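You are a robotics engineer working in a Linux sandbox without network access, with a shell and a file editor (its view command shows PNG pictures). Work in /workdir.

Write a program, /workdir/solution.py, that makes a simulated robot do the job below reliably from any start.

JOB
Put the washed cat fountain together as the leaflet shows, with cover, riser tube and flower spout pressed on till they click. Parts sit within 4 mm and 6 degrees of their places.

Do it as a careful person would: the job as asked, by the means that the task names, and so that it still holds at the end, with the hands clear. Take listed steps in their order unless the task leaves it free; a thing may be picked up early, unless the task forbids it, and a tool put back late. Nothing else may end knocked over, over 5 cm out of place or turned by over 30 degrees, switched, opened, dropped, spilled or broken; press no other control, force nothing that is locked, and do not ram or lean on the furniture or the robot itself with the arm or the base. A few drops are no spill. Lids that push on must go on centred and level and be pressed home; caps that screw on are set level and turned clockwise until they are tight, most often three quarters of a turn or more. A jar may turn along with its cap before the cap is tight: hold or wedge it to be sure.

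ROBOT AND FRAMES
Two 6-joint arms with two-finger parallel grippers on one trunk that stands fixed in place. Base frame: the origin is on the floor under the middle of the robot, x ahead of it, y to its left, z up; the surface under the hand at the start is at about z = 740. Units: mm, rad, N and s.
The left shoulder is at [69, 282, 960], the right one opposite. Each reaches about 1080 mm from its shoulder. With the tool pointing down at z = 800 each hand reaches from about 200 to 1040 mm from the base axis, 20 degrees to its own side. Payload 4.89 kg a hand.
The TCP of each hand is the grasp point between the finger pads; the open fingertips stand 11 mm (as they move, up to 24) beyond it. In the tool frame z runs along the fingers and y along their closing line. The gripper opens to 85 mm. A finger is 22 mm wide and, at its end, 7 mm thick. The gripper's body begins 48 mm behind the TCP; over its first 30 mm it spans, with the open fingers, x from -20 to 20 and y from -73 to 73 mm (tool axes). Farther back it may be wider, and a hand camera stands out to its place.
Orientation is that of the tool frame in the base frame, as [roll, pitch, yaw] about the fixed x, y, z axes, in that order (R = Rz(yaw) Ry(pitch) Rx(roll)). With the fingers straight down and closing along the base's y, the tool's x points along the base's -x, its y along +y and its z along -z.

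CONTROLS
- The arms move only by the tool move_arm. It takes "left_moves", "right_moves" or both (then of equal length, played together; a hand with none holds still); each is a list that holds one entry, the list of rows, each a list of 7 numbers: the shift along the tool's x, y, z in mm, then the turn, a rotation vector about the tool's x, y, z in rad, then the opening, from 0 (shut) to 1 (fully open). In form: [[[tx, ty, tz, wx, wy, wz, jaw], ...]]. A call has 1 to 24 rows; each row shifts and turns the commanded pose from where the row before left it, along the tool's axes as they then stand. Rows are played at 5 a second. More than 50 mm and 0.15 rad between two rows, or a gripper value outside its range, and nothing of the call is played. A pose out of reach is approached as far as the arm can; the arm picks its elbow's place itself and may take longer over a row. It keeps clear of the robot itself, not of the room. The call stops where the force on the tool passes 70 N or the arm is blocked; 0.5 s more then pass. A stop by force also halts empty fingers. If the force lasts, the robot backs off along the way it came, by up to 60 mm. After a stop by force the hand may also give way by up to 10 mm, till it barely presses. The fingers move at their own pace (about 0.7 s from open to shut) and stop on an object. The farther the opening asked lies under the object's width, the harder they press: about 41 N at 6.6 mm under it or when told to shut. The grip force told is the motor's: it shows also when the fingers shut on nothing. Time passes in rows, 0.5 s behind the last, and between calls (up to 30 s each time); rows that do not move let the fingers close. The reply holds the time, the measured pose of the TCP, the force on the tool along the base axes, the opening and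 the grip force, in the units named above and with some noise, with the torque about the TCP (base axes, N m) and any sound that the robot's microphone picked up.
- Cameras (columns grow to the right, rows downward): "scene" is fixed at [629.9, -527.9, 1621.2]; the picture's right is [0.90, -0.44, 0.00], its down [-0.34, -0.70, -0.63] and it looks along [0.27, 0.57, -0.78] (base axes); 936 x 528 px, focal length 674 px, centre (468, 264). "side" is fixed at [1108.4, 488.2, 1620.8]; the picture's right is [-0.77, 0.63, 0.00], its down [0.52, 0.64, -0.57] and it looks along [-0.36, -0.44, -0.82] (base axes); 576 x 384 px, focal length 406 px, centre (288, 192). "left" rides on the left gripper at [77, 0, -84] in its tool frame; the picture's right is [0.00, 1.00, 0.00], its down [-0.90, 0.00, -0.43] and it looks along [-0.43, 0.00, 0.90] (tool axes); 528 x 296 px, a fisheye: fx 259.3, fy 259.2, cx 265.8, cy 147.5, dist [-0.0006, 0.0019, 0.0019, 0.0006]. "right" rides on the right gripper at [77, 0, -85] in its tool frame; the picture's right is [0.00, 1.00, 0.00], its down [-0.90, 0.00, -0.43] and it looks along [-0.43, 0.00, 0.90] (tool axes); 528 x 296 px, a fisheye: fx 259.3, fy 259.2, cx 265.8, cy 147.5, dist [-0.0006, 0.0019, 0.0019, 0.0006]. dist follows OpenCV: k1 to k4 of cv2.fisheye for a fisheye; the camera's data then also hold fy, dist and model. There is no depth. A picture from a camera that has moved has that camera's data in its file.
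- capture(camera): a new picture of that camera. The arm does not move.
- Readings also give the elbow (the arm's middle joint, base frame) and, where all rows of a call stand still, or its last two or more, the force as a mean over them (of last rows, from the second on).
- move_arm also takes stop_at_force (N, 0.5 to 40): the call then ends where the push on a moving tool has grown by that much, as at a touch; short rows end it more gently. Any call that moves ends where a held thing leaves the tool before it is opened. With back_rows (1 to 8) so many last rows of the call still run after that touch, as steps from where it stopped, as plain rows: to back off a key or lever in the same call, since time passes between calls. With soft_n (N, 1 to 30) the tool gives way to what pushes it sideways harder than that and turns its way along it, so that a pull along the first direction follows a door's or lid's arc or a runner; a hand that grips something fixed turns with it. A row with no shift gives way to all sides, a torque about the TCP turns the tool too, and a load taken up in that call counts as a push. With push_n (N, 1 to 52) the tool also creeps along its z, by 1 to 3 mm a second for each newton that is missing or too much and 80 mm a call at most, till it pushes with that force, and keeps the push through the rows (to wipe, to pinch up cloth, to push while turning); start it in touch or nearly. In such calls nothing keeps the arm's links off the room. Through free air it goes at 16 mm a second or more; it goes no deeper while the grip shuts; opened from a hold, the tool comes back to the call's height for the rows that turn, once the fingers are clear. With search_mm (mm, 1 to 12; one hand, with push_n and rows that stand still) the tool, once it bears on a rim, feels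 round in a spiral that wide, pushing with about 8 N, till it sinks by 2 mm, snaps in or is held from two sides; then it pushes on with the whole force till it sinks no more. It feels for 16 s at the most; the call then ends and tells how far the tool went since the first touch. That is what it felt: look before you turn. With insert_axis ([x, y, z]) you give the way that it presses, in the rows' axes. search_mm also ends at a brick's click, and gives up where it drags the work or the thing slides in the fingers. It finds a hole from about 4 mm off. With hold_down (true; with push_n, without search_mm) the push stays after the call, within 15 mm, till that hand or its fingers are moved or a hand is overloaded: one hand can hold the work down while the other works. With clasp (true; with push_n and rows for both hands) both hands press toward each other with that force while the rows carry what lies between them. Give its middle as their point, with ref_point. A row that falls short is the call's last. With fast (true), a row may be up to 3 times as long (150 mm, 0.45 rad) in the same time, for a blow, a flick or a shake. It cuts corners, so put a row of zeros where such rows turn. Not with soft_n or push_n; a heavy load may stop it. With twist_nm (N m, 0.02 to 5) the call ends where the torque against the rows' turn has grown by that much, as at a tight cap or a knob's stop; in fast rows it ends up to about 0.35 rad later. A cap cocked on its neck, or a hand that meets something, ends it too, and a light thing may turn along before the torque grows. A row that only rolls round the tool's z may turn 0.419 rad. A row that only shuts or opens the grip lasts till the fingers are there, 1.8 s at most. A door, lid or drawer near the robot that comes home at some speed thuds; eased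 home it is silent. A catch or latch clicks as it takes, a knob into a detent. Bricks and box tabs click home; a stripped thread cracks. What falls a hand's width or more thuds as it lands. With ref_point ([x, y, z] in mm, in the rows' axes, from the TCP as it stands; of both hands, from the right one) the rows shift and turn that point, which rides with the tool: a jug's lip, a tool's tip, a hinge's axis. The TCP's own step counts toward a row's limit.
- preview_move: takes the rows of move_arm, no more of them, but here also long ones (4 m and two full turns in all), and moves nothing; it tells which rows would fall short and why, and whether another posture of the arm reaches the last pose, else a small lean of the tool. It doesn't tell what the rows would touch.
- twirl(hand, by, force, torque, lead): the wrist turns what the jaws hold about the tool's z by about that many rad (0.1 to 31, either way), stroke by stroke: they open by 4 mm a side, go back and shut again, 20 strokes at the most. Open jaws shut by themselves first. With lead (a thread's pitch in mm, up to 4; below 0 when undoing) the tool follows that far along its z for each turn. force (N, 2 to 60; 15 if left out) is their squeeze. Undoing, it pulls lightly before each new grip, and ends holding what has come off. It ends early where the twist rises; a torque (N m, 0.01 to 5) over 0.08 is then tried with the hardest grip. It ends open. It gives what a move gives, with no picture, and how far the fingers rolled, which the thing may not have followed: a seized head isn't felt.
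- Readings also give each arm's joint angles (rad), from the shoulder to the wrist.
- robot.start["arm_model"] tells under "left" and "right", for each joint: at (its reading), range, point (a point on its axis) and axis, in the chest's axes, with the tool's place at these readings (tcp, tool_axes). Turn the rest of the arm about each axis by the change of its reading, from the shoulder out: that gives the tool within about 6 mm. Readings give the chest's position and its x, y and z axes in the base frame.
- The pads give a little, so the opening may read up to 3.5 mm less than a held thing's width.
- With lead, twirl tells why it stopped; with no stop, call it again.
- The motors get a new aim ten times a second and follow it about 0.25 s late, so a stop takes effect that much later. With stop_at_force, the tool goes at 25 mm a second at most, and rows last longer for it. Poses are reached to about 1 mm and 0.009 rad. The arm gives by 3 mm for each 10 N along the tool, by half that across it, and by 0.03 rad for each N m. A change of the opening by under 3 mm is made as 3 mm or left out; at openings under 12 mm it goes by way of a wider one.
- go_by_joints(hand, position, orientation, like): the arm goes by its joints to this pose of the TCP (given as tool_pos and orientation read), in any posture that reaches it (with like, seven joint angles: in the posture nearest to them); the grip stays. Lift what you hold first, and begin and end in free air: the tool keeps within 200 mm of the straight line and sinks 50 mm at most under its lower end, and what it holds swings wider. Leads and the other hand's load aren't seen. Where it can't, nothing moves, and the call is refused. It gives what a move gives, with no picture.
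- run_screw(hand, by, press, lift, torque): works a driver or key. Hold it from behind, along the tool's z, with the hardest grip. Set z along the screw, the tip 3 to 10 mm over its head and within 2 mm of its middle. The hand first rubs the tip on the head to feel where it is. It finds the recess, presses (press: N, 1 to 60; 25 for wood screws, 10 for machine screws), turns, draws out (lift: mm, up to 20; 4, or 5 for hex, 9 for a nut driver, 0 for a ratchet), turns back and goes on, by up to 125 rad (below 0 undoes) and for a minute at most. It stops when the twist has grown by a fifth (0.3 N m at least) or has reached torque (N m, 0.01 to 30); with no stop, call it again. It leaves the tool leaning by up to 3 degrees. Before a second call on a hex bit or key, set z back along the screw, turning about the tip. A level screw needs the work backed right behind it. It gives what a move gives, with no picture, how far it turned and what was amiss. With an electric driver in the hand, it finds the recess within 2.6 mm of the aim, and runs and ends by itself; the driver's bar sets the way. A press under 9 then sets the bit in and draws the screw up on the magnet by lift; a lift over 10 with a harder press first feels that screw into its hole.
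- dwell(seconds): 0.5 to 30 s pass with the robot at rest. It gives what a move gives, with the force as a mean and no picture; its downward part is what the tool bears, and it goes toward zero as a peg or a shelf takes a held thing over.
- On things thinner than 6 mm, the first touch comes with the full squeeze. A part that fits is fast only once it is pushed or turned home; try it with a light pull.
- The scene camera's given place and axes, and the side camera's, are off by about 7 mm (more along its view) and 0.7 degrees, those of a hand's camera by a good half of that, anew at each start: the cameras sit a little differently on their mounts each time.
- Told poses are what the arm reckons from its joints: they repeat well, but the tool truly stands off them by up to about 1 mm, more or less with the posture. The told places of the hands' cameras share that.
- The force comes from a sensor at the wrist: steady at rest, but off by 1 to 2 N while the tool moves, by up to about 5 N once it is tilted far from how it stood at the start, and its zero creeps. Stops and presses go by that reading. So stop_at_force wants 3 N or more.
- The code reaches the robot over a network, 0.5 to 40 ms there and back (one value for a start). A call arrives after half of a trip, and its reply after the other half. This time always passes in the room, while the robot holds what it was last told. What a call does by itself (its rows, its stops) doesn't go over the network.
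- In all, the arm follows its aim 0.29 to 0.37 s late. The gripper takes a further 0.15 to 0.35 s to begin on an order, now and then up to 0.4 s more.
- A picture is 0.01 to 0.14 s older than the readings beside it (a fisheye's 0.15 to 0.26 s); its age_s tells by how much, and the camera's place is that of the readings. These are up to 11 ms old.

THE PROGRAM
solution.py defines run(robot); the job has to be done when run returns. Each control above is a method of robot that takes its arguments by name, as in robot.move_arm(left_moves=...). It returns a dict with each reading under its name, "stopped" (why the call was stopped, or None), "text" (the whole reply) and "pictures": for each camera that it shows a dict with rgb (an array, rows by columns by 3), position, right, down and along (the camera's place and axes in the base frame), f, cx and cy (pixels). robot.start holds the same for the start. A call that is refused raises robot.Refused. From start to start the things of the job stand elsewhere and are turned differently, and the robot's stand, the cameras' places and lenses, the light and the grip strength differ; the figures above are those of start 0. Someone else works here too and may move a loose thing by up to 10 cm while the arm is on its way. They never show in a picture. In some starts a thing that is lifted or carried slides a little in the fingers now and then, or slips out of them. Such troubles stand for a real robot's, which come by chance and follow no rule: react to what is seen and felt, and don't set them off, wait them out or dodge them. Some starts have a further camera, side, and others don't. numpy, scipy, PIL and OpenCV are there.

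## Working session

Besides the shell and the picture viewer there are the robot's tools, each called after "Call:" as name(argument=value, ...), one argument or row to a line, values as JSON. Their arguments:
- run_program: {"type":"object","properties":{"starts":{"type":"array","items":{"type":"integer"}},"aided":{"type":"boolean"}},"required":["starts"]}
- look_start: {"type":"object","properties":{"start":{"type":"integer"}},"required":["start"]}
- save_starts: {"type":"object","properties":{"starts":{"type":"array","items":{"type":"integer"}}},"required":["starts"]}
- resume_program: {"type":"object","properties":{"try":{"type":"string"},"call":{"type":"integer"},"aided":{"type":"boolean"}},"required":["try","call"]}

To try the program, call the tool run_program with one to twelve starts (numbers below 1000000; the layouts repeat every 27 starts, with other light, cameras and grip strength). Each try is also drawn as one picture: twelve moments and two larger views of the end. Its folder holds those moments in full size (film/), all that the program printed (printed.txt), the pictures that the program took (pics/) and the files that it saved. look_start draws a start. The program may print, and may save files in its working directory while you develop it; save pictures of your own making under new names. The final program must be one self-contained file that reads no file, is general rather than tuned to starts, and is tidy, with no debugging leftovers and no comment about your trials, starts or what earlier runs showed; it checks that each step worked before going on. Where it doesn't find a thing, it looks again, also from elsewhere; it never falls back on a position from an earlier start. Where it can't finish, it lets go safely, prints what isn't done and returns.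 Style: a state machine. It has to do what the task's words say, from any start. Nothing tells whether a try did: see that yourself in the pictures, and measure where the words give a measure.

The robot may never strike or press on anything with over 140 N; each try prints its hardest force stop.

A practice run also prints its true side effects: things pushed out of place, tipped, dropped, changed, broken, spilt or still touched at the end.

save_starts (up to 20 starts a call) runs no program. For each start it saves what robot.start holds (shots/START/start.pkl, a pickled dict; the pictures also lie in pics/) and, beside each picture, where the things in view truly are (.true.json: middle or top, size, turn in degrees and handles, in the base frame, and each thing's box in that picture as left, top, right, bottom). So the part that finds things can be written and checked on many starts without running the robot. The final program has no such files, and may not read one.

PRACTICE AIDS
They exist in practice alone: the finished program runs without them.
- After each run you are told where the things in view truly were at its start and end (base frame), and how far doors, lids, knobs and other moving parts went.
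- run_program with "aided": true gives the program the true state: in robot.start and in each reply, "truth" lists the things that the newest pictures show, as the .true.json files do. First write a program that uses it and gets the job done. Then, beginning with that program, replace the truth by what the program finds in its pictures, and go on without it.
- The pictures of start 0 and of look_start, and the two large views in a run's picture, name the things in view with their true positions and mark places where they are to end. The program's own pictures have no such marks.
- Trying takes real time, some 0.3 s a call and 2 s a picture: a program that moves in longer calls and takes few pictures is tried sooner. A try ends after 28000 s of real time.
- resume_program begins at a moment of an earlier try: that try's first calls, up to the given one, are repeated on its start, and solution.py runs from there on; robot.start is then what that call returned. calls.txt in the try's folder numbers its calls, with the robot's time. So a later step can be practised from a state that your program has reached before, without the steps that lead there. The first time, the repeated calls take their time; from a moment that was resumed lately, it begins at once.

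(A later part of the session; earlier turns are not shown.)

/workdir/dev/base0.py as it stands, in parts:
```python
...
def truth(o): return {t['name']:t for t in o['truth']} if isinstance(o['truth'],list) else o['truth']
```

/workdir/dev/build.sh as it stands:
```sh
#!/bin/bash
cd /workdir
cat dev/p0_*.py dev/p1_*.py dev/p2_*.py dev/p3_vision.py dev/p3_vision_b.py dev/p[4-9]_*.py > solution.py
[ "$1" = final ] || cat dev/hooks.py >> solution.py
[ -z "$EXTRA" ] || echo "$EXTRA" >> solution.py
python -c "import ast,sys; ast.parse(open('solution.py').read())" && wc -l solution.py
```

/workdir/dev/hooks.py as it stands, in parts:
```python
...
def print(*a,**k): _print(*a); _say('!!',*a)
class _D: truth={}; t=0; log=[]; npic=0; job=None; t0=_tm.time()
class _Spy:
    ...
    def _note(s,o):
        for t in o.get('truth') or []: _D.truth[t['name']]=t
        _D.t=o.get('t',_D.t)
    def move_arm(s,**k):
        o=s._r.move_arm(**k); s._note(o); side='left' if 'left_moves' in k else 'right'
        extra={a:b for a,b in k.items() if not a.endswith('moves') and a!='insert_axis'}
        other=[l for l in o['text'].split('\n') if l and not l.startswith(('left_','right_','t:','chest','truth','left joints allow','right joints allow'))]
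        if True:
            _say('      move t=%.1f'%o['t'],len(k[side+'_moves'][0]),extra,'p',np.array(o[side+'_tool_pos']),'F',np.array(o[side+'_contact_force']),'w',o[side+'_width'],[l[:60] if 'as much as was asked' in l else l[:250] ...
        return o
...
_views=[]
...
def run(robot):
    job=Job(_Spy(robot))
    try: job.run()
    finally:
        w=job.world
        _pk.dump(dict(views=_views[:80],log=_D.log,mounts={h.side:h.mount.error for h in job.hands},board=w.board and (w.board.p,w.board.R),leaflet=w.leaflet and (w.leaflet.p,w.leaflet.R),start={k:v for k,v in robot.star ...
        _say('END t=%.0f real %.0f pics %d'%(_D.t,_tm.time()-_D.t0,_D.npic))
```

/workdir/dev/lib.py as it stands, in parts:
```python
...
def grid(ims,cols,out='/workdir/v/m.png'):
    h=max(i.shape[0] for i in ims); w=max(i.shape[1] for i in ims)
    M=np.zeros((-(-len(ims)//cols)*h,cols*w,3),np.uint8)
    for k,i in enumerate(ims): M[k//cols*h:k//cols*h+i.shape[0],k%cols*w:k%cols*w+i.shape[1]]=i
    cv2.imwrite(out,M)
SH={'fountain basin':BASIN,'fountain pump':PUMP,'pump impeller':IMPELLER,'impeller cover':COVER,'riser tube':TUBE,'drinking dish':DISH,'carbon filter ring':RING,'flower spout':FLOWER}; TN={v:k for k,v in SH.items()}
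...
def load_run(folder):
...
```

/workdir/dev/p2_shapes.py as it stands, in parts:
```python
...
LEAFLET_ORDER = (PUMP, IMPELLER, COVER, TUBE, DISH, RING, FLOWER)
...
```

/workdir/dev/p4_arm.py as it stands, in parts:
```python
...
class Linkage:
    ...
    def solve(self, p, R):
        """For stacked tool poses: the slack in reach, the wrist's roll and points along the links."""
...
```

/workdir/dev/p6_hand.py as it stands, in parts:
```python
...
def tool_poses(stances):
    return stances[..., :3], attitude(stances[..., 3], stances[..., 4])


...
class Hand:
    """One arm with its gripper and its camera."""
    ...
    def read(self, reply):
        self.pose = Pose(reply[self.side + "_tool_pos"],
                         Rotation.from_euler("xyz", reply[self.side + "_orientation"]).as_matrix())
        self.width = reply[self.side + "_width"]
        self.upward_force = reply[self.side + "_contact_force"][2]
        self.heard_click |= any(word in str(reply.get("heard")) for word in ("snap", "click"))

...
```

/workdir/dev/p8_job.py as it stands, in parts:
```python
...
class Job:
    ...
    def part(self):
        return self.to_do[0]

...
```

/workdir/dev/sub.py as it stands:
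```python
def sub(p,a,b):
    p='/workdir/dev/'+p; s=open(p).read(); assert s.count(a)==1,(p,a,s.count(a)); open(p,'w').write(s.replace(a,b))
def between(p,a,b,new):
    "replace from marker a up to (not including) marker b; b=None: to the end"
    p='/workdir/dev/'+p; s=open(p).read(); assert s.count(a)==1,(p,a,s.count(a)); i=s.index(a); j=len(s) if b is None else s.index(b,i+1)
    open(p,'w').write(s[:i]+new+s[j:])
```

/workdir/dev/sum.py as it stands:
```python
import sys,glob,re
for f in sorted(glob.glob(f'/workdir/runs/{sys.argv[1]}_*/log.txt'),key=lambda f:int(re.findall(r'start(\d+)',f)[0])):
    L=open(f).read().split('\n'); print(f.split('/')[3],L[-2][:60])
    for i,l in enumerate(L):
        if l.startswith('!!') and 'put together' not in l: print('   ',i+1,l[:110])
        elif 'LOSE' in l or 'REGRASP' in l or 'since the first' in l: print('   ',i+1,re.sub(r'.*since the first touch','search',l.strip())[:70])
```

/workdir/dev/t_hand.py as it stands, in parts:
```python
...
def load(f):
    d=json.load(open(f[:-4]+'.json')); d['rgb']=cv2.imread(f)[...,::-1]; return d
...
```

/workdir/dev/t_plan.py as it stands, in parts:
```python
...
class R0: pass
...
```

Call:
resume_program(
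  try="021_start18",
  call=224,
  aided=true,
)

```text
start 18: the program ran to its end; ended at 764 s after 45 calls; force stops 0; side effects: none; picture: runs/024_start18/film.png
truly, at the start (base frame, mm): fountain basin middle [769.0, 9.0, 779.0], turned -155.0 degrees; fountain pump middle [681.0, 205.0, 764.0], turned -60.0 degrees; pump impeller middle [689.0, 264.0, 765.0], turned -122.0 degrees; drinking dish middle [891.0, -241.0, 767.0], turned -153.0 degrees; carbon filter ring middle [946.0, 168.0, 758.0], turned 42.0 degrees; impeller cover middle [951.0, 36.0, 762.0], turned -76.0 degrees; riser tube middle [770.0, 222.0, 758.0], turned 47.0 degrees; flower spout middle [868.0, 351.0, 763.0], turned -24.0 degrees; drying board middle [864.0, 17.0, 749.0], turned -86.0 degrees
truly, at the end (base frame, mm): fountain basin middle [769.0, 9.0, 779.0], turned -155.0 degrees; fountain pump middle [770.0, 9.0, 770.0], turned -155.0 degrees; pump impeller middle [770.0, 8.0, 779.0], turned -121.0 degrees; drinking dish middle [769.0, 9.0, 817.0], turned -151.0 degrees; carbon filter ring middle [947.0, 168.0, 758.0], turned 42.0 degrees; impeller cover middle [770.0, 9.0, 795.0], turned -76.0 degrees; riser tube middle [770.0, 9.0, 827.0], turned -148.0 degrees; flower spout middle [869.0, 351.0, 763.0], turned -24.0 degrees; tea towel middle [357.0, 763.0, 882.0], its own corners [[183.0, 864.0, 880.0], [184.0, 860.0, 882.0], [191.0, 862.0, 883.0], [196.0, 862.0, 886.0]], 27% lying open
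the drying board, the leaflet or the basin was not found
Not fitted: pump, impeller, cover, riser tube, dish, filter ring, flower spout
```

```bash
cd /workdir/dev && cat > /tmp/e.py <<'EOF'
exec(open('/workdir/dev/sub.py').read())
sub('hooks.py','''        o=s._r.move_arm(**k); s._note(o); side='left' if 'left_moves' in k else 'right'
''','''        side='left' if 'left_moves' in k else 'right'; h=_D.job.hand
        if h.load and _D.drops.get(h.load.part)==_D.state and len(k)==1 and (_D.state=='grasp' or _D.rng.random()<.6 or _D.job.views):
            del _D.drops[h.load.part]; rows=k[side+'_moves'][0]; n=len(rows)-1 if _D.state=='grasp' else _D.rng.integers(1,len(rows))
            s._r.move_arm(**{side+'_moves':[rows[:n][:20]+[[0]*6+[min(1,(h.width+12)/85)]]*2]}); k={side+'_moves':[[[0]*7]*2]}
            print('TEST: opened on the',h.load.part.name,'in',_D.state)
        o=s._r.move_arm(**k); s._note(o)
''')
sub('hooks.py','''    job=Job(_Spy(robot))
''','''    job=_D.job=Job(_Spy(robot)); _D.rng=np.random.default_rng(int(abs(np.sum(robot.start['pictures']['left']['rgb'][::7,::7].astype(int)))))
    states=globals().get('_DROPS',()); kinds=globals().get('_KINDS',LEAFLET_ORDER); _D.drops={kinds[i]:st for i,st in zip(_D.rng.permutation(len(kinds)),states)}
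''')
sub('hooks.py','views=_views[:80]','views=_views[:130]')
EOF
python /tmp/e.py; EXTRA='_DROPS=["grasp"]*4; _KINDS=[PUMP,IMPELLER,COVER,TUBE,RING,FLOWER]' ./build.sh; df -h /workdir | tail -1
```

```text
1886 solution.py
/dev/vda        252G  4.3G   77G   6% /
```

Call:
run_program(
  starts=[25,27,28,30,31,32,33,34,36,37,38,39],
  aided=true,
)

```text
start 25: the program ran to its end; ended at 686 s after 332 calls; force stops 0; side effects: none; picture: runs/025_start25/film.png
truly, at the start (base frame, mm): fountain basin middle [889.0, 73.0, 779.0], turned 123.0 degrees; fountain pump middle [795.0, 231.0, 764.0], turned 91.0 degrees; pump impeller middle [818.0, 367.0, 765.0], turned -175.0 degrees; drinking dish middle [852.0, -152.0, 767.0], turned -90.0 degrees; carbon filter ring middle [1031.0, 249.0, 758.0], turned -51.0 degrees; impeller cover middle [911.0, 281.0, 762.0], turned -24.0 degrees; riser tube middle [931.0, 328.0, 758.0], turned -46.0 degrees; flower spout middle [906.0, 412.0, 763.0], turned 179.0 degrees
truly, at the end (base frame, mm): fountain basin middle [890.0, 73.0, 779.0], turned 124.0 degrees; fountain pump middle [890.0, 73.0, 770.0], turned -56.0 degrees; pump impeller middle [891.0, 74.0, 779.0], turned -109.0 degrees; drinking dish middle [890.0, 74.0, 817.0], turned -90.0 degrees; carbon filter ring middle [891.0, 74.0, 811.0], turned -49.0 degrees; impeller cover middle [890.0, 73.0, 795.0], turned -23.0 degrees; riser tube middle [890.0, 73.0, 827.0], turned 93.0 degrees; flower spout middle [890.0, 73.0, 861.0], turned 179.0 degrees
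TEST: opened on the pump in grasp
grasp: the pump left the fingers
TEST: opened on the impeller in grasp
grasp: the impeller left the fingers
set_aside: the left arm was held up on its way
set_aside: the left arm was held up on its way
set_aside: the left arm was held up on its way
TEST: opened on the filter ring in grasp
grasp: the filter ring left the fingers
TEST: opened on the flower spout in grasp
grasp: the flower spout left the fingers
The fountain is put together.

start 27: the program ran to its end; ended at 742 s after 351 calls; force stops 0; side effects: none; picture: runs/025_start27/film.png
truly, at the start (base frame, mm): fountain basin middle [737.0, 46.0, 779.0], turned -94.0 degrees; fountain pump middle [695.0, 228.0, 764.0], turned 104.0 degrees; pump impeller middle [754.0, 377.0, 765.0], turned 30.0 degrees; drinking dish middle [898.0, -222.0, 767.0], turned 18.0 degrees; carbon filter ring middle [940.0, 98.0, 758.0], turned -138.0 degrees; impeller cover middle [875.0, 214.0, 762.0], turned -51.0 degrees; riser tube middle [753.0, 191.0, 758.0], turned 94.0 degrees; flower spout middle [956.0, 346.0, 763.0], turned 49.0 degrees; tea towel middle [350.0, 794.0, 882.0], its own corners [[175.0, 894.0, 880.0], [177.0, 890.0, 882.0], [183.0, 892.0, 883.0], [188.0, 892.0, 886.0]], 27% lying open
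truly, at the end (base frame, mm): fountain basin middle [737.0, 46.0, 779.0], turned -94.0 degrees; fountain pump middle [738.0, 46.0, 770.0], turned 86.0 degrees; pump impeller middle [738.0, 47.0, 779.0], turned 9.0 degrees; drinking dish middle [739.0, 46.0, 817.0], turned 16.0 degrees; carbon filter ring middle [739.0, 46.0, 811.0], turned -138.0 degrees; impeller cover middle [738.0, 46.0, 795.0], turned -56.0 degrees; riser tube middle [738.0, 46.0, 827.0], turned -1.0 degrees; flower spout middle [738.0, 46.0, 861.0], turned 49.0 degrees
grasp: the pump left the fingers
TEST: opened on the impeller in grasp
grasp: the impeller left the fingers
TEST: opened on the cover in grasp
grasp: the cover left the fingers
TEST: opened on the riser tube in grasp
grasp: the riser tube left the fingers
TEST: opened on the filter ring in grasp
grasp: the filter ring left the fingers
The fountain is put together.

start 28: the program ran to its end; ended at 634 s after 299 calls; force stops 0; side effects: none; picture: runs/025_start28/film.png
truly, at the start (base frame, mm): fountain basin middle [728.0, -70.0, 779.0], turned -99.0 degrees; fountain pump middle [749.0, 158.0, 764.0], turned -80.0 degrees; pump impeller middle [790.0, 281.0, 765.0], turned -45.0 degrees; drinking dish middle [914.0, -278.0, 767.0], turned -92.0 degrees; carbon filter ring middle [979.0, -112.0, 758.0], turned -44.0 degrees; impeller cover middle [910.0, 102.0, 762.0], turned 103.0 degrees; riser tube middle [831.0, 246.0, 779.0], turned -88.0 degrees; flower spout middle [917.0, 331.0, 763.0], turned -105.0 degrees
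truly, at the end (base frame, mm): fountain basin middle [728.0, -71.0, 779.0], turned -99.0 degrees; pump impeller middle [728.0, -71.0, 779.0], turned -49.0 degrees; drinking dish middle [728.0, -71.0, 817.0], turned -85.0 degrees; carbon filter ring middle [728.0, -71.0, 811.0], turned -44.0 degrees; impeller cover middle [728.0, -71.0, 795.0], turned 99.0 degrees; riser tube middle [728.0, -71.0, 827.0], turned -88.0 degrees; flower spout middle [728.0, -71.0, 861.0], turned -105.0 degrees; tea towel middle [386.0, 765.0, 882.0], its own corners [[216.0, 874.0, 880.0], [218.0, 870.0, 882.0], [225.0, 871.0, 883.0], [229.0, 871.0, 886.0]], 27% lying open
TEST: opened on the pump in grasp
grasp: the pump left the fingers
TEST: opened on the impeller in grasp
grasp: the impeller left the fingers
TEST: opened on the cover in grasp
grasp: the cover left the fingers
TEST: opened on the flower spout in grasp
grasp: the flower spout left the fingers
The fountain is put together.

start 30: the program ran to its end; ended at 770 s after 356 calls; force stops 0; side effects: none; picture: runs/025_start30/film.png
truly, at the start (base frame, mm): fountain basin middle [788.0, -5.0, 779.0], turned -166.0 degrees; fountain pump middle [681.0, 186.0, 764.0], turned -103.0 degrees; pump impeller middle [685.0, 310.0, 765.0], turned 48.0 degrees; drinking dish middle [773.0, -232.0, 767.0], turned 162.0 degrees; carbon filter ring middle [884.0, 174.0, 758.0], turned -142.0 degrees; impeller cover middle [927.0, 48.0, 762.0], turned 121.0 degrees; riser tube middle [789.0, 192.0, 758.0], turned 32.0 degrees; flower spout middle [831.0, 330.0, 763.0], turned -150.0 degrees; drying board middle [829.0, -16.0, 749.0], turned -86.0 degrees
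truly, at the end (base frame, mm): fountain basin middle [789.0, -6.0, 779.0], turned -166.0 degrees; fountain pump middle [789.0, -6.0, 770.0], turned -166.0 degrees; pump impeller middle [789.0, -6.0, 779.0], turned 10.0 degrees; drinking dish middle [789.0, -6.0, 817.0], turned 163.0 degrees; carbon filter ring middle [790.0, -6.0, 811.0], turned -139.0 degrees; impeller cover middle [789.0, -6.0, 795.0], turned 121.0 degrees; riser tube middle [789.0, -6.0, 827.0], turned -161.0 degrees; flower spout middle [789.0, -6.0, 861.0], turned -134.0 degrees; tea towel middle [344.0, 757.0, 882.0], its own corners [[171.0, 861.0, 880.0], [173.0, 857.0, 882.0], [180.0, 859.0, 883.0], [185.0, 859.0, 886.0]], 27% lying open
TEST: opened on the pump in grasp
grasp: the pump left the fingers
TEST: opened on the impeller in grasp
grasp: the impeller left the fingers
grasp: the impeller left the fingers
TEST: opened on the cover in grasp
grasp: the cover left the fingers
TEST: opened on the riser tube in grasp
grasp: the riser tube left the fingers
carry: the flower spout left the fingers
The fountain is put together.

start 31: the program ran to its end; ended at 748 s after 338 calls; force stops 0; side effects: none; picture: runs/025_start31/film.png
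truly, at the start (base frame, mm): fountain basin middle [715.0, -143.0, 779.0], turned -14.0 degrees; fountain pump middle [786.0, 43.0, 764.0], turned 105.0 degrees; pump impeller middle [823.0, 170.0, 765.0], turned 19.0 degrees; drinking dish middle [848.0, -388.0, 767.0], turned 178.0 degrees; carbon filter ring middle [911.0, -127.0, 758.0], turned -25.0 degrees; impeller cover middle [936.0, 23.0, 762.0], turned 108.0 degrees; riser tube middle [879.0, 118.0, 758.0], turned -75.0 degrees; flower spout middle [987.0, 148.0, 763.0], turned -128.0 degrees
truly, at the end (base frame, mm): fountain basin middle [716.0, -143.0, 779.0], turned -14.0 degrees; fountain pump middle [716.0, -143.0, 770.0], turned 166.0 degrees; pump impeller middle [716.0, -143.0, 779.0], turned 91.0 degrees; drinking dish middle [716.0, -144.0, 817.0], turned 164.0 degrees; carbon filter ring middle [716.0, -144.0, 811.0], turned 30.0 degrees; impeller cover middle [716.0, -143.0, 795.0], turned 111.0 degrees; riser tube middle [716.0, -143.0, 827.0], turned -14.0 degrees; flower spout middle [716.0, -143.0, 861.0], turned -127.0 degrees; ironing board middle [370.0, 726.0, 439.0], turned -6.0 degrees
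TEST: opened on the pump in grasp
grasp: the pump left the fingers
TEST: opened on the impeller in grasp
grasp: the impeller left the fingers
TEST: opened on the cover in grasp
grasp: the cover left the fingers
TEST: opened on the riser tube in grasp
grasp: the riser tube left the fingers
The fountain is put together.

start 32: the program ran to its end; ended at 692 s after 307 calls; force stops 0; side effects: none; picture: runs/025_start32/film.png
truly, at the start (base frame, mm): fountain basin middle [765.0, -59.0, 779.0], turned -1.0 degrees; fountain pump middle [732.0, 80.0, 764.0], turned 63.0 degrees; pump impeller middle [773.0, 312.0, 765.0], turned -148.0 degrees; drinking dish middle [865.0, -293.0, 767.0], turned 32.0 degrees; carbon filter ring middle [911.0, 121.0, 758.0], turned -39.0 degrees; impeller cover middle [923.0, -4.0, 762.0], turned -124.0 degrees; riser tube middle [771.0, 174.0, 758.0], turned 129.0 degrees; flower spout middle [909.0, 296.0, 763.0], turned -143.0 degrees
truly, at the end (base frame, mm): fountain basin middle [765.0, -59.0, 779.0], turned -1.0 degrees; fountain pump middle [766.0, -59.0, 770.0], turned -1.0 degrees; pump impeller middle [766.0, -59.0, 779.0], turned -147.0 degrees; drinking dish middle [766.0, -60.0, 817.0], turned 33.0 degrees; carbon filter ring middle [766.0, -59.0, 811.0], turned -39.0 degrees; impeller cover middle [766.0, -59.0, 795.0], turned -117.0 degrees; riser tube middle [766.0, -59.0, 827.0], turned -140.0 degrees; flower spout middle [766.0, -59.0, 861.0], turned -150.0 degrees; tea towel middle [395.0, 744.0, 882.0], its own corners [[225.0, 853.0, 880.0], [227.0, 849.0, 882.0], [234.0, 851.0, 883.0], [239.0, 850.0, 886.0]], 27% lying open; ironing board middle [295.0, 740.0, 439.0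], turned 1.0 degrees
TEST: opened on the pump in grasp
grasp: the pump left the fingers
TEST: opened on the cover in grasp
grasp: the cover left the fingers
TEST: opened on the filter ring in grasp
grasp: the filter ring left the fingers
TEST: opened on the flower spout in grasp
grasp: the flower spout left the fingers
The fountain is put together.

start 33: the program ran to its end; ended at 658 s after 302 calls; force stops 0; side effects: none; picture: runs/025_start33/film.png
truly, at the start (base frame, mm): fountain basin middle [746.0, 29.0, 779.0], turned -15.0 degrees; fountain pump middle [732.0, 217.0, 764.0], turned 132.0 degrees; pump impeller middle [649.0, 247.0, 748.0], turned 131.0 degrees; drinking dish middle [897.0, -229.0, 767.0], turned 18.0 degrees; carbon filter ring middle [913.0, 177.0, 758.0], turned 97.0 degrees; impeller cover middle [971.0, -12.0, 762.0], turned 14.0 degrees; riser tube middle [831.0, 295.0, 758.0], turned -60.0 degrees; flower spout middle [895.0, 339.0, 763.0], turned 126.0 degrees; drying board middle [871.0, 32.0, 749.0], turned -85.0 degrees
truly, at the end (base frame, mm): fountain basin middle [746.0, 29.0, 779.0], turned -15.0 degrees; fountain pump middle [745.0, 29.0, 770.0], turned 166.0 degrees; pump impeller middle [745.0, 29.0, 779.0], turned 175.0 degrees; drinking dish middle [745.0, 29.0, 817.0], turned 17.0 degrees; carbon filter ring middle [745.0, 29.0, 811.0], turned 144.0 degrees; impeller cover middle [745.0, 29.0, 795.0], turned 15.0 degrees; riser tube middle [745.0, 29.0, 827.0], turned 170.0 degrees; flower spout middle [745.0, 29.0, 861.0], turned 126.0 degrees
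TEST: opened on the pump in grasp
grasp: the pump left the fingers
TEST: opened on the riser tube in grasp
grasp: the riser tube left the fingers
TEST: opened on the filter ring in grasp
grasp: the filter ring left the fingers
TEST: opened on the flower spout in grasp
grasp: the flower spout left the fingers
The fountain is put together.

start 34: the program ran to its end; ended at 913 s after 396 calls; force stops 0; side effects: none; picture: runs/025_start34/film.png
truly, at the start (base frame, mm): fountain basin middle [803.0, -10.0, 779.0], turned -88.0 degrees; fountain pump middle [777.0, 167.0, 764.0], turned -86.0 degrees; pump impeller middle [805.0, 301.0, 765.0], turned 33.0 degrees; drinking dish middle [774.0, -231.0, 767.0], turned -111.0 degrees; carbon filter ring middle [940.0, 109.0, 758.0], turned 123.0 degrees; impeller cover middle [842.0, 156.0, 762.0], turned -88.0 degrees; riser tube middle [780.0, 111.0, 758.0], turned -57.0 degrees; flower spout middle [912.0, 355.0, 753.0], turned 114.0 degrees
truly, at the end (base frame, mm): fountain basin middle [804.0, -11.0, 779.0], turned -88.0 degrees; fountain pump middle [804.0, -11.0, 770.0], turned -88.0 degrees; pump impeller middle [805.0, -11.0, 779.0], turned -22.0 degrees; drinking dish middle [805.0, -12.0, 817.0], turned -108.0 degrees; carbon filter ring middle [804.0, -12.0, 811.0], turned 128.0 degrees; impeller cover middle [804.0, -11.0, 795.0], turned -85.0 degrees; riser tube middle [804.0, -11.0, 827.0], turned 54.0 degrees; flower spout middle [804.0, -11.0, 861.0], turned 117.0 degrees; tea towel middle [387.0, 755.0, 882.0], its own corners [[216.0, 862.0, 880.0], [217.0, 858.0, 882.0], [224.0, 859.0, 883.0], [229.0, 859.0, 886.0]], 27% lying open
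TEST: opened on the pump in grasp
grasp: the pump left the fingers
TEST: opened on the impeller in grasp
grasp: the impeller left the fingers
TEST: opened on the riser tube in grasp
grasp: the riser tube left the fingers
TEST: opened on the filter ring in grasp
grasp: the filter ring left the fingers
grasp: the flower spout left the fingers
The fountain is put together.

start 36: the program ran to its end; ended at 627 s after 303 calls; force stops 0; side effects: none; picture: runs/025_start36/film.png
truly, at the start (base frame, mm): fountain basin middle [878.0, 45.0, 779.0], turned 83.0 degrees; fountain pump middle [762.0, 225.0, 764.0], turned -25.0 degrees; pump impeller middle [743.0, 298.0, 765.0], turned -66.0 degrees; drinking dish middle [833.0, -171.0, 767.0], turned -93.0 degrees; carbon filter ring middle [926.0, 207.0, 758.0], turned -80.0 degrees; impeller cover middle [1022.0, 177.0, 762.0], turned 104.0 degrees; riser tube middle [874.0, 311.0, 779.0], turned -87.0 degrees; flower spout middle [948.0, 306.0, 763.0], turned 11.0 degrees
truly, at the end (base frame, mm): fountain basin middle [878.0, 45.0, 779.0], turned 83.0 degrees; fountain pump middle [878.0, 45.0, 770.0], turned 83.0 degrees; pump impeller middle [878.0, 45.0, 779.0], turned -81.0 degrees; drinking dish middle [879.0, 45.0, 817.0], turned -94.0 degrees; carbon filter ring middle [879.0, 45.0, 811.0], turned -75.0 degrees; impeller cover middle [878.0, 45.0, 795.0], turned 95.0 degrees; riser tube middle [878.0, 45.0, 827.0], turned -83.0 degrees; flower spout middle [878.0, 45.0, 861.0], turned 11.0 degrees; tea towel middle [416.0, 819.0, 882.0], its own corners [[244.0, 924.0, 880.0], [246.0, 919.0, 882.0], [252.0, 921.0, 883.0], [257.0, 921.0, 886.0]], 27% lying open
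TEST: opened on the impeller in grasp
grasp: the impeller left the fingers
TEST: opened on the cover in grasp
grasp: the cover left the fingers
TEST: opened on the riser tube in grasp
grasp: the riser tube left the fingers
TEST: opened on the filter ring in grasp
grasp: the filter ring left the fingers
The fountain is put together.

start 37: the program ran to its end; ended at 640 s after 304 calls; force stops 0; side effects: none; picture: runs/025_start37/film.png
truly, at the start (base frame, mm): fountain basin middle [721.0, 18.0, 779.0], turned -102.0 degrees; fountain pump middle [708.0, 147.0, 764.0], turned 170.0 degrees; pump impeller middle [724.0, 196.0, 765.0], turned 22.0 degrees; drinking dish middle [801.0, -302.0, 767.0], turned 165.0 degrees; carbon filter ring middle [905.0, -149.0, 758.0], turned 175.0 degrees; impeller cover middle [993.0, 31.0, 762.0], turned -90.0 degrees; riser tube middle [847.0, 211.0, 758.0], turned -147.0 degrees; flower spout middle [956.0, 255.0, 763.0], turned 37.0 degrees; drying board middle [842.0, -61.0, 749.0], turned -96.0 degrees
truly, at the end (base frame, mm): fountain basin middle [721.0, 18.0, 779.0], turned -102.0 degrees; fountain pump middle [722.0, 18.0, 770.0], turned 79.0 degrees; pump impeller middle [722.0, 18.0, 779.0], turned 92.0 degrees; drinking dish middle [722.0, 17.0, 817.0], turned 165.0 degrees; carbon filter ring middle [722.0, 18.0, 811.0], turned 172.0 degrees; impeller cover middle [722.0, 18.0, 795.0], turned 121.0 degrees; riser tube middle [722.0, 18.0, 827.0], turned -121.0 degrees; flower spout middle [722.0, 18.0, 861.0], turned 38.0 degrees; tea towel middle [470.0, 760.0, 882.0], its own corners [[315.0, 890.0, 880.0], [316.0, 885.0, 882.0], [323.0, 886.0, 883.0], [328.0, 885.0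, 886.0]], 27% lying open; ironing board middle [370.0, 768.0, 439.0], turned -6.0 degrees
TEST: opened on the impeller in grasp
grasp: the impeller left the fingers
TEST: opened on the cover in grasp
grasp: the cover left the fingers
TEST: opened on the filter ring in grasp
grasp: the filter ring left the fingers
TEST: opened on the flower spout in grasp
grasp: the flower spout left the fingers
The fountain is put together.

start 38: the program ran to its end; ended at 663 s after 314 calls; force stops 0; side effects: none; picture: runs/025_start38/film.png
truly, at the start (base frame, mm): fountain basin middle [784.0, 18.0, 779.0], turned -86.0 degrees; fountain pump middle [704.0, 200.0, 764.0], turned 169.0 degrees; pump impeller middle [642.0, 288.0, 755.0], turned -167.0 degrees; drinking dish middle [755.0, -208.0, 767.0], turned 52.0 degrees; carbon filter ring middle [916.0, 145.0, 758.0], turned 131.0 degrees; impeller cover middle [911.0, -61.0, 762.0], turned -69.0 degrees; riser tube middle [800.0, 196.0, 758.0], turned -11.0 degrees; flower spout middle [936.0, 269.0, 763.0], turned -27.0 degrees
truly, at the end (base frame, mm): fountain basin middle [779.0, 89.0, 779.0], turned -86.0 degrees; fountain pump middle [779.0, 89.0, 770.0], turned 94.0 degrees; pump impeller middle [779.0, 89.0, 779.0], turned -6.0 degrees; drinking dish middle [779.0, 89.0, 817.0], turned 52.0 degrees; carbon filter ring middle [779.0, 88.0, 811.0], turned 136.0 degrees; impeller cover middle [779.0, 89.0, 795.0], turned -69.0 degrees; riser tube middle [779.0, 89.0, 827.0], turned 97.0 degrees; flower spout middle [779.0, 89.0, 861.0], turned -27.0 degrees; tea towel middle [349.0, 773.0, 882.0], its own corners [[175.0, 875.0, 880.0], [177.0, 871.0, 882.0], [184.0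, 873.0, 883.0], [188.0, 873.0, 886.0]], 27% lying open
TEST: opened on the pump in grasp
grasp: the pump left the fingers
TEST: opened on the impeller in grasp
grasp: the impeller left the fingers
TEST: opened on the riser tube in grasp
grasp: the riser tube left the fingers
TEST: opened on the filter ring in grasp
grasp: the filter ring left the fingers
The fountain is put together.

start 39: the program ran to its end; ended at 669 s after 310 calls; force stops 0; side effects: none; picture: runs/025_start39/film.png
truly, at the start (base frame, mm): fountain basin middle [816.0, -43.0, 779.0], turned -126.0 degrees; fountain pump middle [790.0, 164.0, 764.0], turned 167.0 degrees; pump impeller middle [689.0, 242.0, 755.0], turned 146.0 degrees; drinking dish middle [805.0, -320.0, 767.0], turned 175.0 degrees; carbon filter ring middle [935.0, 111.0, 758.0], turned -93.0 degrees; impeller cover middle [1002.0, 125.0, 762.0], turned -9.0 degrees; riser tube middle [702.0, 131.0, 758.0], turned -142.0 degrees; flower spout middle [926.0, 303.0, 753.0], turned -58.0 degrees; drying board middle [850.0, -55.0, 749.0], turned -93.0 degrees
truly, at the end (base frame, mm): fountain basin middle [817.0, -43.0, 779.0], turned -126.0 degrees; fountain pump middle [817.0, -43.0, 770.0], turned -126.0 degrees; pump impeller middle [817.0, -43.0, 779.0], turned 155.0 degrees; drinking dish middle [817.0, -44.0, 817.0], turned 170.0 degrees; carbon filter ring middle [816.0, -44.0, 811.0], turned -88.0 degrees; impeller cover middle [817.0, -43.0, 795.0], turned -9.0 degrees; riser tube middle [817.0, -43.0, 827.0], turned -85.0 degrees; flower spout middle [817.0, -43.0, 861.0], turned -58.0 degrees; tea towel middle [445.0, 751.0, 882.0], its own corners [[285.0, 874.0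, 880.0], [286.0, 870.0, 882.0], [293.0, 871.0, 883.0], [298.0, 870.0, 886.0]], 27% lying open; ironing board middle [345.0, 755.0, 439.0], turned -3.0 degrees
TEST: opened on the pump in grasp
grasp: the pump left the fingers
TEST: opened on the impeller in grasp
grasp: the impeller left the fingers
TEST: opened on the filter ring in grasp
grasp: the filter ring left the fingers
TEST: opened on the flower spout in grasp
grasp: the flower spout left the fingers
The fountain is put together.
```

```bash
cd /workdir/dev && n=$(grep -n 'held up' ../runs/025_start25/log.txt | head -1 | cut -d: -f1); sed -n "$((n-22)),$((n+40))p" ../runs/025_start25/log.txt | grep -v examine | cut -c1-330
```

```text
      move t=237.4 24 {} p [858.4 367.7 860.2] F [ 0.2 -0.2 -0.1] w 85.1 []
      move t=240.0 10 {} p [858.1 366.4 859.9] F [0.8 0.2 0.4] w 85.1 []
    leaning [28, 29, 30] impeller 0.73 seen 1.00 at [850.4 378.4 756.9] tilt 85.1 yaw 43 ERR [0.7 0.  1. ] tilt 86 dyaw -1
CHOOSE [impeller] t=240 real 514 left [ 858.1  366.4  859.9 -120.1    0. ]
    plan left grasp [ 25.   17.  135.  -67.5   4.5   0. ] pick [873.5 358.2 777.2 138.   17.6] cost 4.0 REGRASP
APPROACH [impeller] t=240 real 520 left [ 858.1  366.4  859.9 -120.1    0. ]
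      move t=254.1 24 {} p [868.9 359.7 858.8] F [0.4 0.  0.1] w 30.4 []
      move t=256.9 11 {} p [873.1 358.1 857.1] F [ 0.5 -0.4 -0.1] w 30.4 []
      move t=261.4 14 {'stop_at_force': 5.0} p [873.2 358.1 797.4] F [ 0.7  0.4 -0.2] w 30.4 []
      move t=262.4 2 {} p [873.3 358.  797.6] F [0.8 0.4 0. ] w 30.4 []
GRASP [impeller] t=262 real 548 left [873.3 358.  797.6 138.2  17.4]
      move t=265.1 3 {} p [873.2 358.  797.6] F [ 0.3  0.  -0.2] w 30.4 []
      move t=266.7 5 {'stop_at_force': 5.0} p [873.  357.9 777.4] F [ 1.1 -0.1  0.8] w 30.4 []
      move t=268.3 2 {} p [873.  357.9 777.5] F [0.9 0.  0.8] w 16.8 []
      move t=269.9 5 {} p [873.5 358.3 857.1] F [ 0.9  0.1 -0.2] w 16.8 []
    width 16.8
SET_ASIDE [impeller] t=270 real 557 left [873.5 358.3 857.1 138.2  17.9]
    in hand True shift [-0.5  0.5 -0.1] turn [ 0.   0.7 -0.2] ERR [-0.7  0.4  0.9] tilt 86 dyaw -1 NOMINAL [-0.1  0.5  0.5] 
      move t=273.8 17 {} p [787.2 392.2 847.3] F [-1.6 -1.2  0.5] w 16.8 ['the left forearm leant on something, up to 52 N', 'stops so far: 1', 'stopped in row 16 (left hand): the arm was blocked (forearm on something outside); the commanded pose is now the measured one']
!! set_aside: the left arm was held up on its way
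RECOVER [impeller] t=274 real 564 left [787.2 392.2 847.3 138.7 -57.5]
      move t=275.4 5 {} p [787.2 393.  920. ] F [-1.8 -1.8  0.6] w 16.8 ['the left forearm leant on something, up to 11 N', 'stops so far: 1']
FIND [impeller] t=275 real 566 left [787.2 393.  920.  138.8 -57.3]
SET_ASIDE [impeller] t=275 real 566 left [787.2 393.  920.  138.8 -57.3]
    in hand True shift [ 0.1 -0.1  0.4] turn [ 0.1 -0.3 -0. ] ERR [ 1.2 -1.  -1.2] tilt 11 dyaw -1 NOMINAL [ 0.8 -0.7 -1.1] 
      move t=277.6 5 {} p [782.4 384.4 889.2] F [-1.4 -1.2  0. ] w 16.8 ['the left forearm leant on something, up to 94 N', 'hardest press of base, trunk or arm so far: 45 N', 'stops so far: 2', 'stopped in row 4 (left hand): the arm was blocked (forearm on something outside); the commanded pose is now the measured one']
!! set_aside: the left arm was held up on its way
RECOVER [impeller] t=278 real 573 left [782.4 384.4 889.2 139.1 -62.9]
      move t=279.1 4 {} p [782.8 384.1 920.7] F [-1.2 -1.4  0.7] w 16.8 ['hardest press of base, trunk or arm so far: 45 N', 'stops so far: 2']
FIND [impeller] t=279 real 575 left [782.8 384.1 920.7 139.1 -62.8]
SET_ASIDE [impeller] t=279 real 575 left [782.8 384.1 920.7 139.1 -62.8]
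    in hand True shift [-0.5 -0.1 -0.2] turn [ 0.  -0.1  0.2] ERR [ 0.4 -0.2 -1.4] tilt 5 dyaw -1 NOMINAL [ 0.6 -0.4 -1.1] 
      move t=280.4 5 {} p [779.5 387.9 890.5] F [-2.  -2.4 -0.4] w 16.8 ['the left forearm leant on something, up to 29 N', 'hardest press of base, trunk or arm so far: 45 N', 'stops so far: 3', 'stopped in row 3 (left hand): the arm was blocked (forearm on something outside); the commanded pose is now the measured one']
!! set_aside: the left arm was held up on its way
RECOVER [impeller] t=280 real 579 left [779.5 387.9 890.5 139.  -64.7]
      move t=281.9 4 {} p [779.8 389.4 920.1] F [-2.  -1.6  0.2] w 16.8 ['the left forearm leant on something, up to 18 N', 'hardest press of base, trunk or arm so far: 45 N', 'stops so far: 3']
FIND [impeller] t=282 real 581 left [779.8 389.4 920.1 139.  -64.7]
SET_ASIDE [impeller] t=282 real 581 left [779.8 389.4 920.1 139.  -64.7]
    in hand True shift [-0.1 -0.1  0.2] turn [ 0.1 -0.3 -0.1] ERR [ 0.9 -0.2 -1.7] tilt 4 dyaw -1 NOMINAL [ 0.6 -0.1 -1.5] 
      move t=285.5 14 {} p [794.2 402.6 843.2] F [-1.3 -1.6  1.6] w 16.8 ['hardest press of base, trunk or arm so far: 45 N', 'stops so far: 3']
      move t=286.9 4 {} p [795.2 403.4 808. ] F [-0.9 -1.8  1.6] w 16.8 ['hardest press of base, trunk or arm so far: 45 N', 'stops so far: 3']
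      move t=289.1 7 {'stop_at_force': 4.0} p [794.2 402.6 782.5] F [-0.8 -2.3  3.4] w 16.8 ['hardest press of base, trunk or arm so far: 45 N', 'stops so far: 3', 'stopped in row 7 (left hand): the force on the tool changed ']
      move t=290.5 2 {} p [794.2 402.6 782.5] F [-0.9 -2.   2. ] w 25.9 ['hardest press of base, trunk or arm so far: 45 N', 'stops so far: 3']
      move t=292.0 4 {} p [794.7 402.8 837.6] F [-1.6 -1.5  1.2] w 25.9 ['hardest press of base, trunk or arm so far: 45 N', 'stops so far: 3']
CHOOSE [impeller] t=292 real 599 left [794.7 402.8 837.6  73.2 -67. ]
    plan left grasp [ 25.   17.  225.    7.5   7.5   0. ] pick [787.7 384.4 790.6  42.3   7.5] cost 0.6 
APPROACH [impeller] t=292 real 600 left [794.7 402.8 837.6  73.2 -67. ]
      move t=295.9 13 {} p [787.6 384.6 870.7] F [ 0.6 -0.1 -0.1] w 30.1 ['hardest press of base, trunk or arm so far: 45 N', 'stops so far: 3']
      move t=300.8 17 {'stop_at_force': 5.0} p [789.  384.9 810.7] F [0.9 0.  0.5] w 30.1 ['hardest press of base, trunk or arm so far: 45 N', 'stops so far: 3']
      move t=301.8 2 {} p [789.  385.  810.9] F [ 0.7 -0.1  0.4] w 30.1 ['hardest press of base, trunk or arm so far: 45 N', 'stops so far: 3']
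GRASP [impeller] t=302 real 614 left [789.  385.  810.9  74.9   7.5]
      move t=304.3 3 {} p [788.8 385.9 811.2] F [ 0.6 -0.3  0.2] w 30.1 ['hardest press of base, trunk or arm so far: 45 N', 'stops so far: 3']
      move t=305.9 5 {'stop_at_force': 5.0} p [789.5 384.8 790.1] F [0.5 0.6 0.5] w 30.1 ['hardest press of base, trunk or arm so far: 45 N', 'stops so far: 3']
      move t=307.3 2 {} p [789.6 384.8 790.1] F [0.5 0.5 0.6] w 16.8 ['hardest press of base, trunk or arm so far: 45 N', 'stops so far: 3']
      move t=308.9 5 {} p [789.8 384.9 870.5] F [ 0.8  0.  -0.3] w 16.8 ['hardest press of base, trunk or arm so far: 45 N', 'stops so far: 3']
    width 16.8
CARRY [impeller] t=309 real 623 left [789.8 384.9 870.5  74.    8.1]
      move t=312.4 14 {} p [882.6 113.7 863.7] F [0.2 0.1 0.1] w 16.8 ['hardest press of base, trunk or arm so far: 45 N', 'stops so far: 3']
```

```bash
cd /workdir/dev && grep -B11 'carry: the flower spout left' ../runs/025_start30/log.txt | cut -c1-170; grep -B6 'flower spout left' ../runs/025_start34/log.txt | cut -c1-170;  grep -B6 'impeller left' ../runs/025_start30/log.txt | tail -7| cut -c1-170; python sum.py 025 | grep -v 'TEST\|left the fingers\|LOSE' | cut -c1-100
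```

```text
      move t=662.5 13 {'stop_at_force': 5.0} p [831.5 330.3 797.9] F [0.1 0.7 0.1] w 66.7 []
      move t=663.6 2 {} p [831.5 330.3 797.9] F [0.2 0.4 0.1] w 66.7 []
    examine [87] flower spout 0.87 seen 1.00 at [831.7 329.2 749.8] tilt 0.3 yaw 30 ERR [-0.3 -0.8 -0.2] tilt 0 dyaw 0
GRASP [flower spout] t=664 real 1296 left [831.5 330.3 797.9   0.1   0.2]
      move t=669.3 3 {} p [831.3 329.  797.9] F [ 0.1  0.6 -0.3] w 66.7 []
      move t=671.2 6 {'stop_at_force': 5.0} p [831.1 329.4 775.2] F [0.4 0.  0.4] w 66.7 []
      move t=673.4 2 {} p [831.2 329.9 775.4] F [0.  0.7 0. ] w 51.9 []
      move t=675.0 5 {} p [831.5 329.7 855.4] F [ 0.3  0.  -1.1] w 51.9 []
    width 51.9
CARRY [flower spout] t=675 real 1313 left [831.5 329.7 855.4   0.1  -0.4]
      move t=676.8 13 {} p [809.7 179.8 877.3] F [0.2 0.3 0. ] w 15.2 ['stopped in row 6 (left hand): the held thing left the tool; the commanded pose is now the measured
!! carry: the flower spout left the fingers
    examine [100] flower spout 0.80 seen 1.00 at [912.4 353.9 739.5] tilt 0.0 yaw -7 ERR [ 0.3 -1.1 -0.5] tilt 0 dyaw -1
GRASP [flower spout] t=814 real 1518 left [912.7 356.1 790.4  83.6  -7.6]
      move t=819.6 3 {} p [912.7 356.1 790.3] F [-0.9  0.2  0.1] w 66.0 []
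      move t=821.3 5 {'stop_at_force': 5.0} p [912.4 355.9 770.1] F [-0.6  0.6  0.8] w 66.0 []
      move t=823.7 2 {} p [912.4 355.9 770.3] F [-0.5  0.8  0.7] w 52.0 []
      move t=825.0 5 {} p [912.1 355.7 850. ] F [-0.4  0.4  0.7] w 40.4 ['stopped in row 5 (left hand): the held thing left the tool; the commanded pose is now the measur
!! grasp: the flower spout left the fingers
    examine [32] impeller 0.85 seen 1.00 at [685.5 304.  756.5] tilt 85.9 yaw 10 ERR [ 0.9 -1.3  0.3] tilt 86 dyaw -8
GRASP [impeller] t=256 real 546 left [695.1 268.8 796.4 -74.8 -33.6]
      move t=258.4 3 {} p [694.8 267.9 796.4] F [0.  0.3 0.5] w 30.0 []
      move t=260.1 5 {'stop_at_force': 5.0} p [695.  267.9 776.6] F [ 0.3 -0.2  0.2] w 30.0 []
      move t=261.8 2 {} p [695.  267.8 776.6] F [ 0.3 -0.1  0.5] w 16.8 []
      move t=263.3 5 {} p [694.7 268.1 857.2] F [0.4 0.1 0.4] w 0.0 ['stopped in row 5 (left hand): the held thing left the tool; the commanded pose is now the measured o
!! grasp: the impeller left the fingers
025_start25 END t=686 real 1326 pics 85
    143 plan left grasp [ 25.   17.  135.  -67.5   4.5   0. ] pick [873.5 358.
    160 !! set_aside: the left arm was held up on its way
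    167 !! set_aside: the left arm was held up on its way
    174 !! set_aside: the left arm was held up on its way
    260 plan left grasp [ 29.4  58.8 180.  -90.    6.   90. ] pick [930.2 329.
025_start27 END t=742 real 1389 pics 97
    149 plan left grasp [  9.   13.6 135.  120.    0.    0. ] pick [770.2 405.
025_start28 END t=634 real 1207 pics 81
025_start30 END t=770 real 1487 pics 98
    201 search: [-0.7, 1.4, -15.6]', 'stopped in row 6 (left hand): it sank an
    338 search: [-0.2, 1.5, -6.7]', 'stopped in row 6 (left hand): it sank and
    514 search: [-0.3, 0.5, -5.8]', 'stopped in row 6 (left hand): it sank and
025_start31 END t=748 real 1469 pics 86
    143 plan left grasp [ 14.7  29.4 315.   90.    4.5  90. ] pick [ 845.8  17
    287 plan left grasp [ 29.4  58.8 180.  -90.    6.   90. ] pick [879.8 118.
    319 plan left grasp [  28.    16.  -171.4  -90.     6.     0. ] pick [871.
025_start32 END t=692 real 1395 pics 81
    264 search: [-0.4, 0.3, -6.8]', 'stopped in row 6 (left hand): it sank and
025_start33 END t=658 real 1268 pics 81
    180 plan left grasp [ 29.4  58.8 180.  -90.    6.   90. ] pick [829.8 296.
025_start34 END t=913 real 1672 pics 111
    103 search: [-0.2, 0.2, -6.7]', 'stopped in row 6 (left hand): it sank and
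    221 plan left grasp [29.4 58.8  0.  90.   6.  90. ] pick [778.8 111.5 769.
    252 plan left grasp [ 29.4  58.8 180.  -90.    6.   90. ] pick [770.7  97.
    295 plan left grasp [ 29.4  58.8 180.  -90.    6.   90. ] pick [770.5  97.
    329 plan left grasp [ 29.4  58.8 180.  -90.    6.   90. ] pick [770.4  97.
    363 plan left grasp [ 29.4  58.8 180.  -90.    6.   90. ] pick [770.5  97.
    397 plan left grasp [ 29.4  58.8 210.  -90.    4.5  90. ] pick [770.5  98.
025_start36 END t=627 real 1208 pics 82
    168 search: [1.8, 1.8, -16.2]', 'stopped in row 6 (left hand): it sank and
025_start37 END t=640 real 1206 pics 81
025_start38 END t=663 real 1242 pics 81
    223 plan left grasp [29.4 58.8  0.  90.   6.  90. ] pick [797.8 195.5 770.
    256 plan left grasp [ 29.4  58.8 165.  -90.    4.5  90. ] pick [832.5 185.
025_start39 END t=669 real 1327 pics 80
    139 plan left grasp [ 14.7  29.4 315.   90.    1.5  90. ] pick [716.1 171.
    261 search: [-1.4, 1.6, -8.2]', 'stopped in row 6 (right hand): it sank an
```

```bash
cd /workdir/dev && ls ../runs/025_start25/film; cat > /tmp/a.py <<'EOF'
exec(open('/workdir/dev/t_plan.py').read())
vs,d=load_run('025_start25'); r=R0(); r.start=d['start']; h=Hand(r,'left')
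for s in ([787.2,392.2,847.3,138.7,-57.5],[782.4,384.4,889.2,139.1,-62.9],[779.5,387.9,890.5,139,-64.7],[779.8,389.4,920.1,139,-64.7],[794.2,402.6,782.5,73,-67]):
    s=np.array([s]); print(h.linkage.solve(*tool_poses(s))[2][0].round().tolist())
print({k:(t['centre'],t.get('size'),t.get('yaw')) for k,t in vs[-1].truth.items() if k not in SH})
print(d['leaflet'][0])
import pickle
st=pickle.load(open('/workdir/data/survey25.pkl','rb'))[0]
ims=[st['pictures'][c]['rgb'][...,::-1] for c in st['pictures'] if c in('scene',)]+[cv2.resize(vs[0].rgb.astype(np.uint8)[...,::-1],None,fx=1.5,fy=1.5)]
grid(ims,1)
EOF
python /tmp/a.py
```

```text
00_0s.png
01_22s.png
02_49s.png
03_99s.png
04_130s.png
05_180s.png
06_237s.png
07_301s.png
08_377s.png
09_467s.png
10_582s.png
11_686s.png
[[116.0, 294.0, 960.0], [386.0, 413.0, 1265.0], [330.0, 539.0, 1265.0], [503.0, 616.0, 922.0], [557.0, 493.0, 922.0], [634.0, 527.0, 977.0]]
[[117.0, 294.0, 960.0], [375.0, 410.0, 1277.0], [318.0, 536.0, 1277.0], [494.0, 616.0, 936.0], [549.0, 494.0, 936.0], [620.0, 525.0, 999.0]]
[[118.0, 295.0, 960.0], [378.0, 416.0, 1273.0], [320.0, 541.0, 1273.0], [489.0, 621.0, 929.0], [546.0, 499.0, 929.0], [614.0, 531.0, 994.0]]
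[[119.0, 295.0, 960.0], [360.0, 408.0, 1291.0], [301.0, 533.0, 1291.0], [489.0, 622.0, 959.0], [546.0, 501.0, 959.0], [615.0, 533.0, 1024.0]]
[[114.0, 293.0, 960.0], [478.0, 449.0, 1114.0], [424.0, 575.0, 1114.0], [756.0, 717.0, 961.0], [809.0, 594.0, 961.0], [859.0, 616.0, 877.0]]
{'tea towel': ([457.0, 849.0, 882.0], None, None), 'drying board': ([930.0, 81.0, 749.0], [700.0, 340.0, 19.0], -88.0), 'cat fountain leaflet': ([1213.0, 75.0, 873.0], [420.0, 193.0, 265.0], -89.0)}
[1198.4    77.06  872.71]
```

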